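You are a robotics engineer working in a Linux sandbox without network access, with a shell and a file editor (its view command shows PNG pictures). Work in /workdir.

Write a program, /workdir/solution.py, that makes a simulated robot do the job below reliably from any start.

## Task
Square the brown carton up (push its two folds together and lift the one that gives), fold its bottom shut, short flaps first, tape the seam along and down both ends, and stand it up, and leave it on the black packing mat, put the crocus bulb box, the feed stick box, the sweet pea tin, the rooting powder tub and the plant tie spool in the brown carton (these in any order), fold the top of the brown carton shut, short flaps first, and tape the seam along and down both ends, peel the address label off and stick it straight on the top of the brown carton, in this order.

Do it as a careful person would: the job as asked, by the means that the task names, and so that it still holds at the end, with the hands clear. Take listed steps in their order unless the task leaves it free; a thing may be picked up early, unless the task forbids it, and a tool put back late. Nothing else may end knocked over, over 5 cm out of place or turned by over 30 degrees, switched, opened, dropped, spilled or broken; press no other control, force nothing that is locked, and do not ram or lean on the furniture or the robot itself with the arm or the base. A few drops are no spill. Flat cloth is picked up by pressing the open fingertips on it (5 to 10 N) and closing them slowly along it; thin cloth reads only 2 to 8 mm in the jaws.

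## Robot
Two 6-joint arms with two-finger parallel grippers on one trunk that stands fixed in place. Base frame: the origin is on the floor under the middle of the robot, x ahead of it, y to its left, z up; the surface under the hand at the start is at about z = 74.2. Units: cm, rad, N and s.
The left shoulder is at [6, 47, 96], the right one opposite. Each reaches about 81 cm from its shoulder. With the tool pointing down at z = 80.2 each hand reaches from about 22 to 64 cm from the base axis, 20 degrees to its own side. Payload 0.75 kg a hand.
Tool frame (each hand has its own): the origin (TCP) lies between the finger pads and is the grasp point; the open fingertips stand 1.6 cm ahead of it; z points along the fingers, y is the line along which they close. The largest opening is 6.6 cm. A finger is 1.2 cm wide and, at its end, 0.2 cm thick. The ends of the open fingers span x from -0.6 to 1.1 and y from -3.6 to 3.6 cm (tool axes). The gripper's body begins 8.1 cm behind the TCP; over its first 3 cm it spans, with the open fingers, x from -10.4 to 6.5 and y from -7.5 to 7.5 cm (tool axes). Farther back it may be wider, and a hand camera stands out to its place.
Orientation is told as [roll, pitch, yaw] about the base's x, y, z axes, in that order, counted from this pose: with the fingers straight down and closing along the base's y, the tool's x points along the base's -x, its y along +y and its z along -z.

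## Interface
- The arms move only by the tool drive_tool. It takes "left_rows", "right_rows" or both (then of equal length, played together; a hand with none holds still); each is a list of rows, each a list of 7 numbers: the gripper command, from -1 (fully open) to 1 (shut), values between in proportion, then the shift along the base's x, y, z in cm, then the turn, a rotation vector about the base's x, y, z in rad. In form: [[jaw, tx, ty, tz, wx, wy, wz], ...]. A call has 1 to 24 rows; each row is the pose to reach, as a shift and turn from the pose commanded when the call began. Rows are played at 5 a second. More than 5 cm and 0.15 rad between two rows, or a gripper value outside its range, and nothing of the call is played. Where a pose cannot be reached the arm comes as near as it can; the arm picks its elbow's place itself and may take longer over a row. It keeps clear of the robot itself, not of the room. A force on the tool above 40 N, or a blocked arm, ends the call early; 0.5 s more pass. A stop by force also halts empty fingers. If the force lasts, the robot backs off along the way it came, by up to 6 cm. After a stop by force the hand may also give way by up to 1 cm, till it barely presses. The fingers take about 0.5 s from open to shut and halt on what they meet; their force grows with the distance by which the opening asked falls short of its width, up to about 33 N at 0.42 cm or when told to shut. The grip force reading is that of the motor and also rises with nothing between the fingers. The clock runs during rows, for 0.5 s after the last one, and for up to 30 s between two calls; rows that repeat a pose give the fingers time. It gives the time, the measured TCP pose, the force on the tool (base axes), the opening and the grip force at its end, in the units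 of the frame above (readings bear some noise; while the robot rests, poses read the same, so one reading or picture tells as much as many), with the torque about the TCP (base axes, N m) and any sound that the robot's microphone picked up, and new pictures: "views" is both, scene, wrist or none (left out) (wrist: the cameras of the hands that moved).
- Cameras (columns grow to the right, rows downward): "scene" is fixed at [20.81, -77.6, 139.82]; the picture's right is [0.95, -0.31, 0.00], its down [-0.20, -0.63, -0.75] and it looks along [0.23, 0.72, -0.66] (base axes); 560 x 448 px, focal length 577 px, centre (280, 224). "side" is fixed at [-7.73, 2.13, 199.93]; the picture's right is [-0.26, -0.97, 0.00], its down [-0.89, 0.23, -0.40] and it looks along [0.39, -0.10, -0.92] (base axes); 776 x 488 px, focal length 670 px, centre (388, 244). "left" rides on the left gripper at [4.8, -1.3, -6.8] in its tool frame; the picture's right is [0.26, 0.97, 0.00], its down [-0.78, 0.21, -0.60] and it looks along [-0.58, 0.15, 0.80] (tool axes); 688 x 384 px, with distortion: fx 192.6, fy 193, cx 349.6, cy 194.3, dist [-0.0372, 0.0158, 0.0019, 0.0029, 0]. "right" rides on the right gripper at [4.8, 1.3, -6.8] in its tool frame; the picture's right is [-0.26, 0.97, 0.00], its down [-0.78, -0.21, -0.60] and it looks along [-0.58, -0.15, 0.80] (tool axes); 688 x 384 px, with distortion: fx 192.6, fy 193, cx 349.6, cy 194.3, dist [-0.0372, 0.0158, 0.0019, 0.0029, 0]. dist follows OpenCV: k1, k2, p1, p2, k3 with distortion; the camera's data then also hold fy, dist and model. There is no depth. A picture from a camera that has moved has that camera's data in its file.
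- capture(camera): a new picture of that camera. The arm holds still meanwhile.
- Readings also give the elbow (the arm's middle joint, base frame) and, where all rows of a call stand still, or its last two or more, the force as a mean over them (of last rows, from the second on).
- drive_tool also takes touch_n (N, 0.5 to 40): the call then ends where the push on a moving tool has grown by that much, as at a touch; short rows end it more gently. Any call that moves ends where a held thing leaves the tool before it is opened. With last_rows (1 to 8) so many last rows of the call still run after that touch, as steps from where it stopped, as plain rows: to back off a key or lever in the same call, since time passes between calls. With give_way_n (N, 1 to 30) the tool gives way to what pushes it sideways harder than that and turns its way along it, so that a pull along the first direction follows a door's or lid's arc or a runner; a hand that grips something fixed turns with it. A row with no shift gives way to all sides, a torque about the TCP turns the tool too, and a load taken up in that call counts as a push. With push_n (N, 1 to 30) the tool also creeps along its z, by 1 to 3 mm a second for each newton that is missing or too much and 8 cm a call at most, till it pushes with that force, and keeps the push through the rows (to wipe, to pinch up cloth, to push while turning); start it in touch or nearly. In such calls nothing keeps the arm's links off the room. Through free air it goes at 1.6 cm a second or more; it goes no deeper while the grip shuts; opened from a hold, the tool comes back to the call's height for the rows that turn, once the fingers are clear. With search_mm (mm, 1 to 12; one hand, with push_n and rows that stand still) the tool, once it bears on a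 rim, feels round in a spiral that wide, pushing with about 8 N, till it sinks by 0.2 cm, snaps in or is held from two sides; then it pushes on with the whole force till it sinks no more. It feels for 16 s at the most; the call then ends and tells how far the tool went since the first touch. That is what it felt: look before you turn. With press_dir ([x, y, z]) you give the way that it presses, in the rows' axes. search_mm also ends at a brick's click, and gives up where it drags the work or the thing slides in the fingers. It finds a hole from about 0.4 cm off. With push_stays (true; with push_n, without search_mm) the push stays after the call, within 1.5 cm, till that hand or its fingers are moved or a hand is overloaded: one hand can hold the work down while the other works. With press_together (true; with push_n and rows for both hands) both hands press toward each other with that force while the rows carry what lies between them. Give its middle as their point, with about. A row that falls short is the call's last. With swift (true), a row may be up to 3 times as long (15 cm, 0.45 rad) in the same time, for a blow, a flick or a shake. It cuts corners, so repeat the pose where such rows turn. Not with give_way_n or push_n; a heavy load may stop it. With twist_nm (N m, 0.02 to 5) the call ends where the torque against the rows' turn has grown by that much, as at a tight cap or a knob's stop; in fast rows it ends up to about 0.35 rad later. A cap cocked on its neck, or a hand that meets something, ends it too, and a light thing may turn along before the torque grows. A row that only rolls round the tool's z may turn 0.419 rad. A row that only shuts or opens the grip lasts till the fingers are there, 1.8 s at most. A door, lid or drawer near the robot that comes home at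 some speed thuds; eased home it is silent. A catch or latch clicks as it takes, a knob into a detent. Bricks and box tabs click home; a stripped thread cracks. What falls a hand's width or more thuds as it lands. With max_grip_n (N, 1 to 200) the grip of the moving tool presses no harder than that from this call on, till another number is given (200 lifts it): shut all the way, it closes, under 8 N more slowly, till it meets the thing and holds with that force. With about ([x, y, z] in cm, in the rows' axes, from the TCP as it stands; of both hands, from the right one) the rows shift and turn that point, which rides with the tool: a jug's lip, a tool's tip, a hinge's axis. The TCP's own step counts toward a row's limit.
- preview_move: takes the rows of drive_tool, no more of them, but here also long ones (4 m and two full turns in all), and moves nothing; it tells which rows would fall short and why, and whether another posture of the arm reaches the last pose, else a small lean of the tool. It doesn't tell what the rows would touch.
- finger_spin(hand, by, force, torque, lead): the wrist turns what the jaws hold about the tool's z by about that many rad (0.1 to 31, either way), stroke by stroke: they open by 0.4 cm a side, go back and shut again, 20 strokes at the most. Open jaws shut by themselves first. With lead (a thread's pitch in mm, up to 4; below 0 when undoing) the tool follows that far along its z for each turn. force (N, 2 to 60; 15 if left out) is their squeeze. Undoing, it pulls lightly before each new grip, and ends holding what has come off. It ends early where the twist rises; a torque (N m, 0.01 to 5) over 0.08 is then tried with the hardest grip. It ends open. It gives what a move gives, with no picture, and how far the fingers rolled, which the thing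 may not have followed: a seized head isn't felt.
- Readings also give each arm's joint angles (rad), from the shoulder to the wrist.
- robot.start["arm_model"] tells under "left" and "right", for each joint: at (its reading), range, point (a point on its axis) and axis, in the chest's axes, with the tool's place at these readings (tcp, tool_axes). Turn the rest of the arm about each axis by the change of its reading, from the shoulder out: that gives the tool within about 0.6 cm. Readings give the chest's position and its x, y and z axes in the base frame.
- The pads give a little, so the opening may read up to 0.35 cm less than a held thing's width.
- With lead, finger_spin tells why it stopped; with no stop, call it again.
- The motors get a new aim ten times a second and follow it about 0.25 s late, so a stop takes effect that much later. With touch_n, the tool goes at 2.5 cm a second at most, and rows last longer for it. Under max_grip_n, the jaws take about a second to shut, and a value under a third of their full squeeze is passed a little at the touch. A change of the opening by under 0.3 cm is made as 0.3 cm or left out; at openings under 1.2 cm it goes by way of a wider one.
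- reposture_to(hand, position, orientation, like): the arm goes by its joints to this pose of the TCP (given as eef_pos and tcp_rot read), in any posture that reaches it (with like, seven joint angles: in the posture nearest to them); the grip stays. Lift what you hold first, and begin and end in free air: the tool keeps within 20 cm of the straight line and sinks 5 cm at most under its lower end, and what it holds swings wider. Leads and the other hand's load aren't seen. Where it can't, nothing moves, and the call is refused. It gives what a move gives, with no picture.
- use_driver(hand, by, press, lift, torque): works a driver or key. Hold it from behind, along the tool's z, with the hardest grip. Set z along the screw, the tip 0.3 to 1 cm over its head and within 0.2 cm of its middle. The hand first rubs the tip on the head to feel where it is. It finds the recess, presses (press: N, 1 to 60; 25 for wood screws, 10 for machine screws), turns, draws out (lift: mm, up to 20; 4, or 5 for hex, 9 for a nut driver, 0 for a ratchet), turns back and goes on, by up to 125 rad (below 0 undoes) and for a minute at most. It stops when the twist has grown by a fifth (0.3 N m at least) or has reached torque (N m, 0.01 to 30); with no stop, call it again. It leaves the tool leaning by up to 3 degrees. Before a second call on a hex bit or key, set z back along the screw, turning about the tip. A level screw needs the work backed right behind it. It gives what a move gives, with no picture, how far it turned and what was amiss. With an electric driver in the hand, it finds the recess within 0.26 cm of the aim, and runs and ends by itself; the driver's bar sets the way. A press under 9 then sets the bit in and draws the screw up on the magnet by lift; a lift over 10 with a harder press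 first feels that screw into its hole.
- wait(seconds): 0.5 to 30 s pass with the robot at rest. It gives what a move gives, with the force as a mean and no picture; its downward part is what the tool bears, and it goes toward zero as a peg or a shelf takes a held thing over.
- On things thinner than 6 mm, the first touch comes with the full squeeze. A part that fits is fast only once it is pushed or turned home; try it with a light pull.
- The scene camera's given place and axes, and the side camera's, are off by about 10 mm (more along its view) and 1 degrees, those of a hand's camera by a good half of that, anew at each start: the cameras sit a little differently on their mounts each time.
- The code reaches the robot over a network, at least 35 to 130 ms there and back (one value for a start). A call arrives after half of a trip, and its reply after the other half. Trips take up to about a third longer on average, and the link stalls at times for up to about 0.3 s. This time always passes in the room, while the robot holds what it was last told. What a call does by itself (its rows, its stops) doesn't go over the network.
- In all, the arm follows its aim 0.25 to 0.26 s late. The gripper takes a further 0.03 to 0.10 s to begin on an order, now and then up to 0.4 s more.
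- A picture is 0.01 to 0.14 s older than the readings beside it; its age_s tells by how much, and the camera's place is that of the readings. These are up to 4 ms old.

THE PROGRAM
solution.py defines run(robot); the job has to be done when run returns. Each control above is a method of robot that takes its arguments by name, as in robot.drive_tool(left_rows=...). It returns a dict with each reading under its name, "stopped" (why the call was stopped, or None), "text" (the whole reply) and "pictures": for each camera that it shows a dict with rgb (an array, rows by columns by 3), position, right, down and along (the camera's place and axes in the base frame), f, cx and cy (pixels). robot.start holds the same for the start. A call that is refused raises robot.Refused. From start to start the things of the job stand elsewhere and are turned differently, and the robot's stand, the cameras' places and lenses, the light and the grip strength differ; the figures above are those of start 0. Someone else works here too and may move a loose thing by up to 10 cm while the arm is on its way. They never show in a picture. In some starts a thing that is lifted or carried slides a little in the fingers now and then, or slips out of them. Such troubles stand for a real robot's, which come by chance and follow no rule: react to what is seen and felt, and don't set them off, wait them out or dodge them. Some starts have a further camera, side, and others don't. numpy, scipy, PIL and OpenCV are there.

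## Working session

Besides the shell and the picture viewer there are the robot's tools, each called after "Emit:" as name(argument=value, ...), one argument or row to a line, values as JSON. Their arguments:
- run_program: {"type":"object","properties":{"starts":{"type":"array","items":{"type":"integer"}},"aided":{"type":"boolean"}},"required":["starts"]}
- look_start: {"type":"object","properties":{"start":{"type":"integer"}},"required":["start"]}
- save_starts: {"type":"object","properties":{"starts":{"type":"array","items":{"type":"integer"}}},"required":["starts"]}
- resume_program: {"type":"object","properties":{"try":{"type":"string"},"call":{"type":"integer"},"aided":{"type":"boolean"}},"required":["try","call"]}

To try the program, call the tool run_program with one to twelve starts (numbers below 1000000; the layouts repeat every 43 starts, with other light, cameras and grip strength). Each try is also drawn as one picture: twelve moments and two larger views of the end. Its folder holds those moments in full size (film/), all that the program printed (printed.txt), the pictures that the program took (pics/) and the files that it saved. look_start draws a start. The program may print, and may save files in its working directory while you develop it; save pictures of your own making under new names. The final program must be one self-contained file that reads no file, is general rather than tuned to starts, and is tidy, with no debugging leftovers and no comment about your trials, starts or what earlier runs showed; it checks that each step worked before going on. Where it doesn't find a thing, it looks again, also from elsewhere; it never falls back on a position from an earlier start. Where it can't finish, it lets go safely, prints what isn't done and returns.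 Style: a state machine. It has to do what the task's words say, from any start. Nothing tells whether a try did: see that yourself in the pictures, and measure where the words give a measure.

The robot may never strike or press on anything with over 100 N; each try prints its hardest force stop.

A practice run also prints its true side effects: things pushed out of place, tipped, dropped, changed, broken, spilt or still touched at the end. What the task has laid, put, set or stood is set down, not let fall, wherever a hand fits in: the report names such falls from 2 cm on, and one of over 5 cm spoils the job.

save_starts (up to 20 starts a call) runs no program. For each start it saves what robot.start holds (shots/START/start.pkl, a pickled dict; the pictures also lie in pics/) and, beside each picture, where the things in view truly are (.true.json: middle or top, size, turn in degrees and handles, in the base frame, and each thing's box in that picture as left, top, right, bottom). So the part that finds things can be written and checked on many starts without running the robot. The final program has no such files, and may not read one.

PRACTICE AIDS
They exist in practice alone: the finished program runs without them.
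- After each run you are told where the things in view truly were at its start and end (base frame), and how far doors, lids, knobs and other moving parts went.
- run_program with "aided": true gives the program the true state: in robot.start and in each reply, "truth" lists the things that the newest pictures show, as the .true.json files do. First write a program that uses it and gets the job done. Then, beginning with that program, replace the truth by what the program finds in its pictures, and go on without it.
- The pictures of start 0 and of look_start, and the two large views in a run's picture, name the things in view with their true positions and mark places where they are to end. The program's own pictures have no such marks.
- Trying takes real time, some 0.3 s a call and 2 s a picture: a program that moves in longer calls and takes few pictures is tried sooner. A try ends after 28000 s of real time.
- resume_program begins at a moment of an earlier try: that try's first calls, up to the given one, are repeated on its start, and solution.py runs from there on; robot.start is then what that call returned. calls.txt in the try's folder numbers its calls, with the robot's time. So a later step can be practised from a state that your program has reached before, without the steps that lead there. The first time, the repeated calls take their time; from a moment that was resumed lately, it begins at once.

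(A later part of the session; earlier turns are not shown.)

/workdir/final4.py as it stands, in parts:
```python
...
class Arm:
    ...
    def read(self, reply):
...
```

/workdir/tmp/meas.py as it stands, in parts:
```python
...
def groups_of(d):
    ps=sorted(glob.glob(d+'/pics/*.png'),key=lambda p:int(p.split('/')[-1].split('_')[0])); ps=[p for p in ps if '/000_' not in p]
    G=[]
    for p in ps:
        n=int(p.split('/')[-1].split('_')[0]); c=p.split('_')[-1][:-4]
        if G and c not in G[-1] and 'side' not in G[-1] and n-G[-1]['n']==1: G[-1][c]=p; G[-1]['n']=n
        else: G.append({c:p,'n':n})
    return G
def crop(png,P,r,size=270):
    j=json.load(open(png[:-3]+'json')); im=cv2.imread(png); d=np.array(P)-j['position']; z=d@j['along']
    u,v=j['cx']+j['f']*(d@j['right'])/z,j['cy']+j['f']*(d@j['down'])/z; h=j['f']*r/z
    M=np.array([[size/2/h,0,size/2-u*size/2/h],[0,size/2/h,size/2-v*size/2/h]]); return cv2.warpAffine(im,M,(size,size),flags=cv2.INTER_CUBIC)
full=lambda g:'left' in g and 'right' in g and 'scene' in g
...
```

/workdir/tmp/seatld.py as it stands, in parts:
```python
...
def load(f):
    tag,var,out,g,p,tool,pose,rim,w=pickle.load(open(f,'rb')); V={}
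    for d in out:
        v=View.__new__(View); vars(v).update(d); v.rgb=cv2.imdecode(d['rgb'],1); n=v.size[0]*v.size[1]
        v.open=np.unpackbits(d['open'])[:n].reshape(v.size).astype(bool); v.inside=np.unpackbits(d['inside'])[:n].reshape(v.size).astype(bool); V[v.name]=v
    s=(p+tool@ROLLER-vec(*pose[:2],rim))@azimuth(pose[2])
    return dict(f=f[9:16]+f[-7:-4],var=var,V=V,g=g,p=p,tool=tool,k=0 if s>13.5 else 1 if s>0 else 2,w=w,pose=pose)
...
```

View /workdir/tmp/x.png

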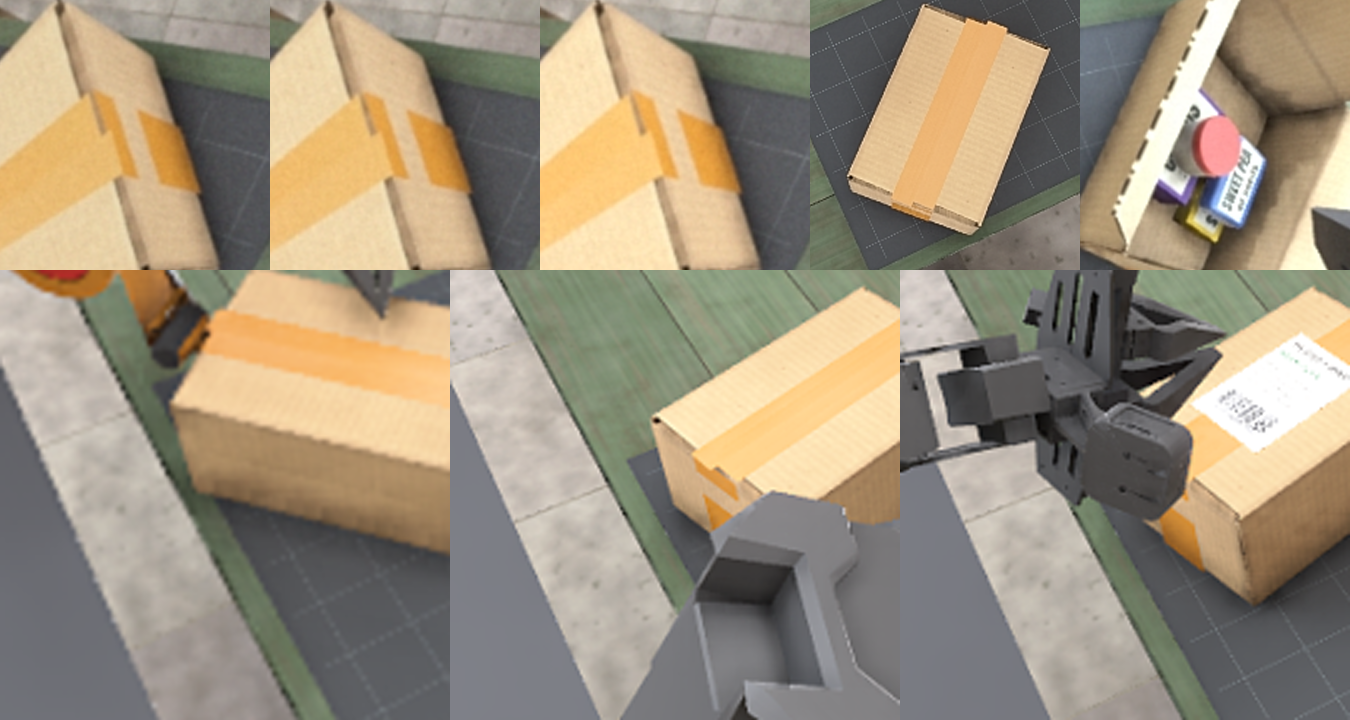

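View /workdir/tmp/y.png

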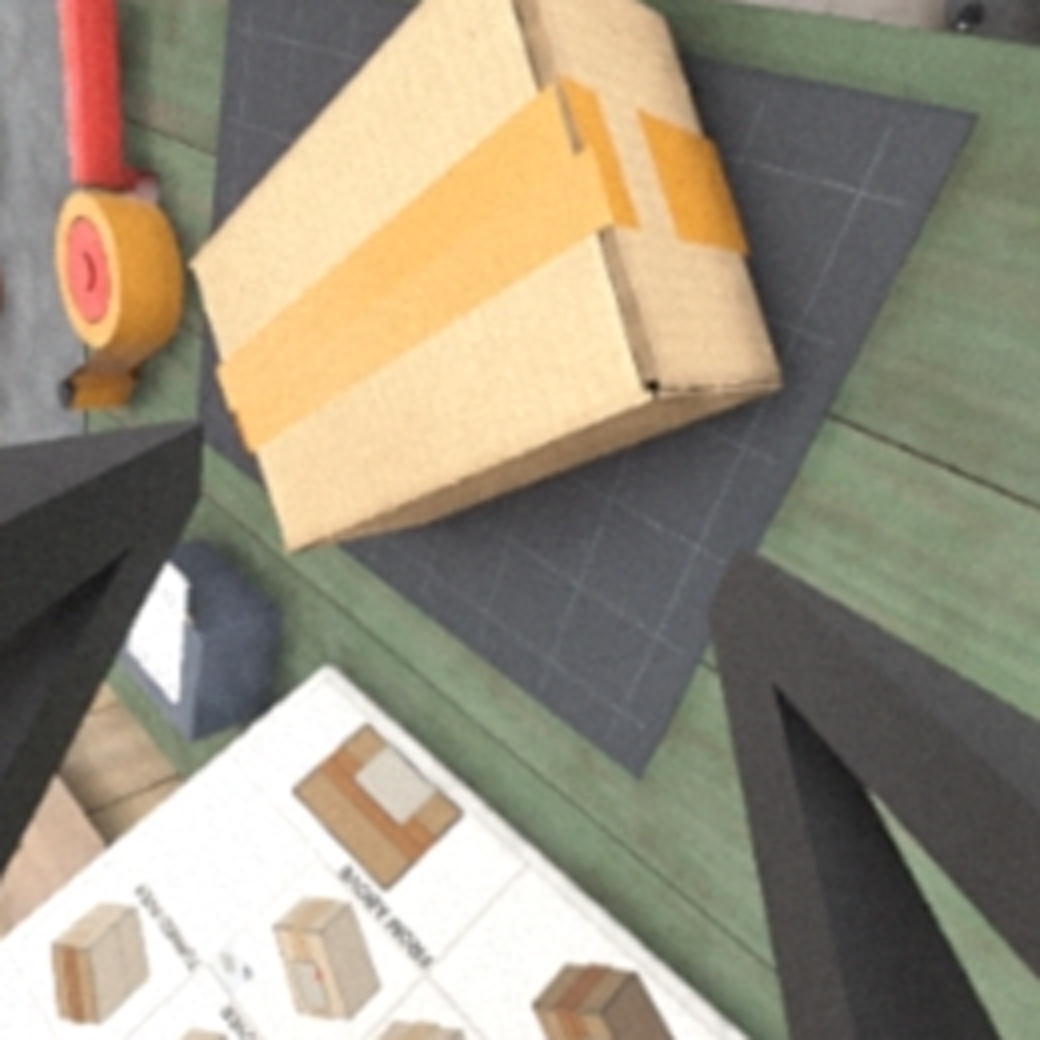

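```bash
cd /workdir && grep -n -iE "stop|limit" runs/224_start194/calls.txt | head -5; head -3 runs/224_start194/calls.txt | cut -c1-200
python - <<'E'
exec(open('tmp/meas.py').read().split("G=groups_of('runs/224_start190')")[0])
G=groups_of('runs/224_start186'); F=[i for i,g in enumerate(G) if full(g)]
x,y=np.mean([json.load(open(G[F[-3]][c][:-3]+'json'))['position'][:2] for c in ('left','right')],0); C=np.array([x+6.3,y,80.])
ims=[]
for i in range(40,45):
    print(i,{k:(v if k=='n' else v.split('/')[-1]) for k,v in G[i].items()})
    for c in ('right','side','left'):
        if c in G[i]: ims.append(crop(G[i][c],C,12))
ims=(ims+[np.zeros((270,270,3),np.uint8)]*10)[:10]
cv2.imwrite('tmp/x.png',np.vstack([np.hstack(ims[:5]),np.hstack(ims[5:])]))
E
```

```text
1 0.8 s reposture_to
2 1.6 s reposture_to
3 3.6 s drive_tool
40 {'right': '528_right.png', 'n': 528}
41 {'left': '546_left.png', 'n': 546}
42 {'right': '548_right.png', 'n': 550, 'scene': '549_scene.png', 'side': '550_side.png'}
43 {'left': '560_left.png', 'n': 563, 'right': '561_right.png', 'scene': '562_scene.png', 'side': '563_side.png'}
44 {'left': '573_left.png', 'n': 576, 'right': '574_right.png', 'scene': '575_scene.png', 'side': '576_side.png'}
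```

View /workdir/tmp/x.png

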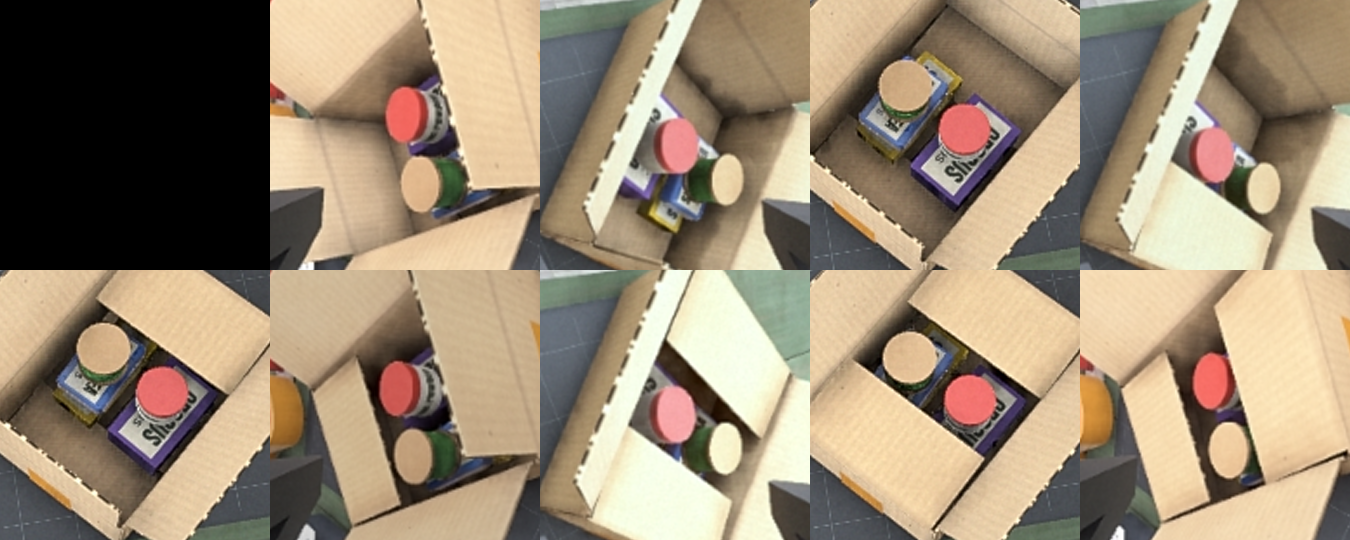

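View /workdir/runs/224_start194/film.png

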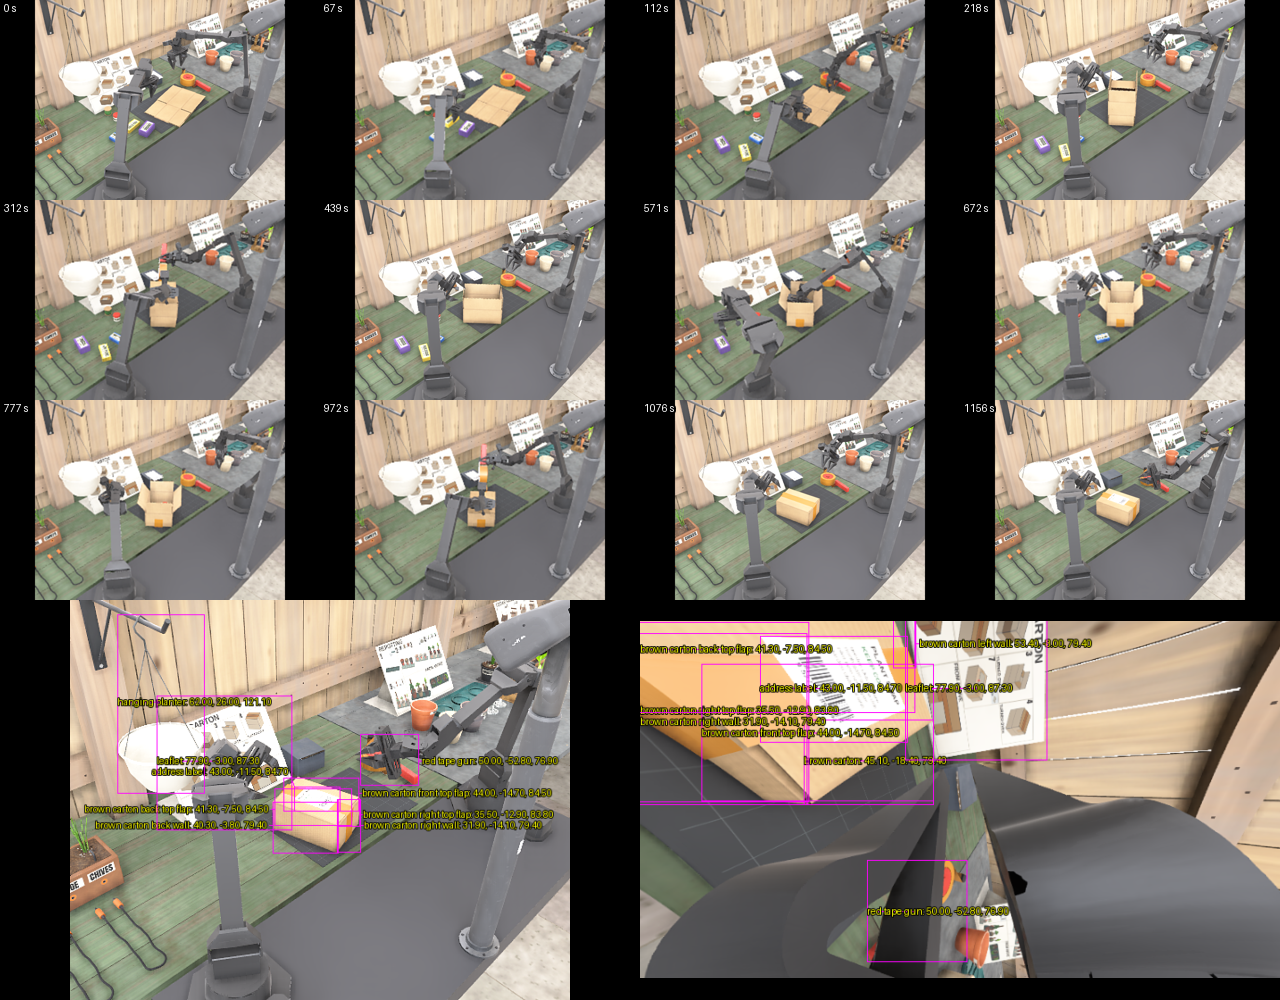

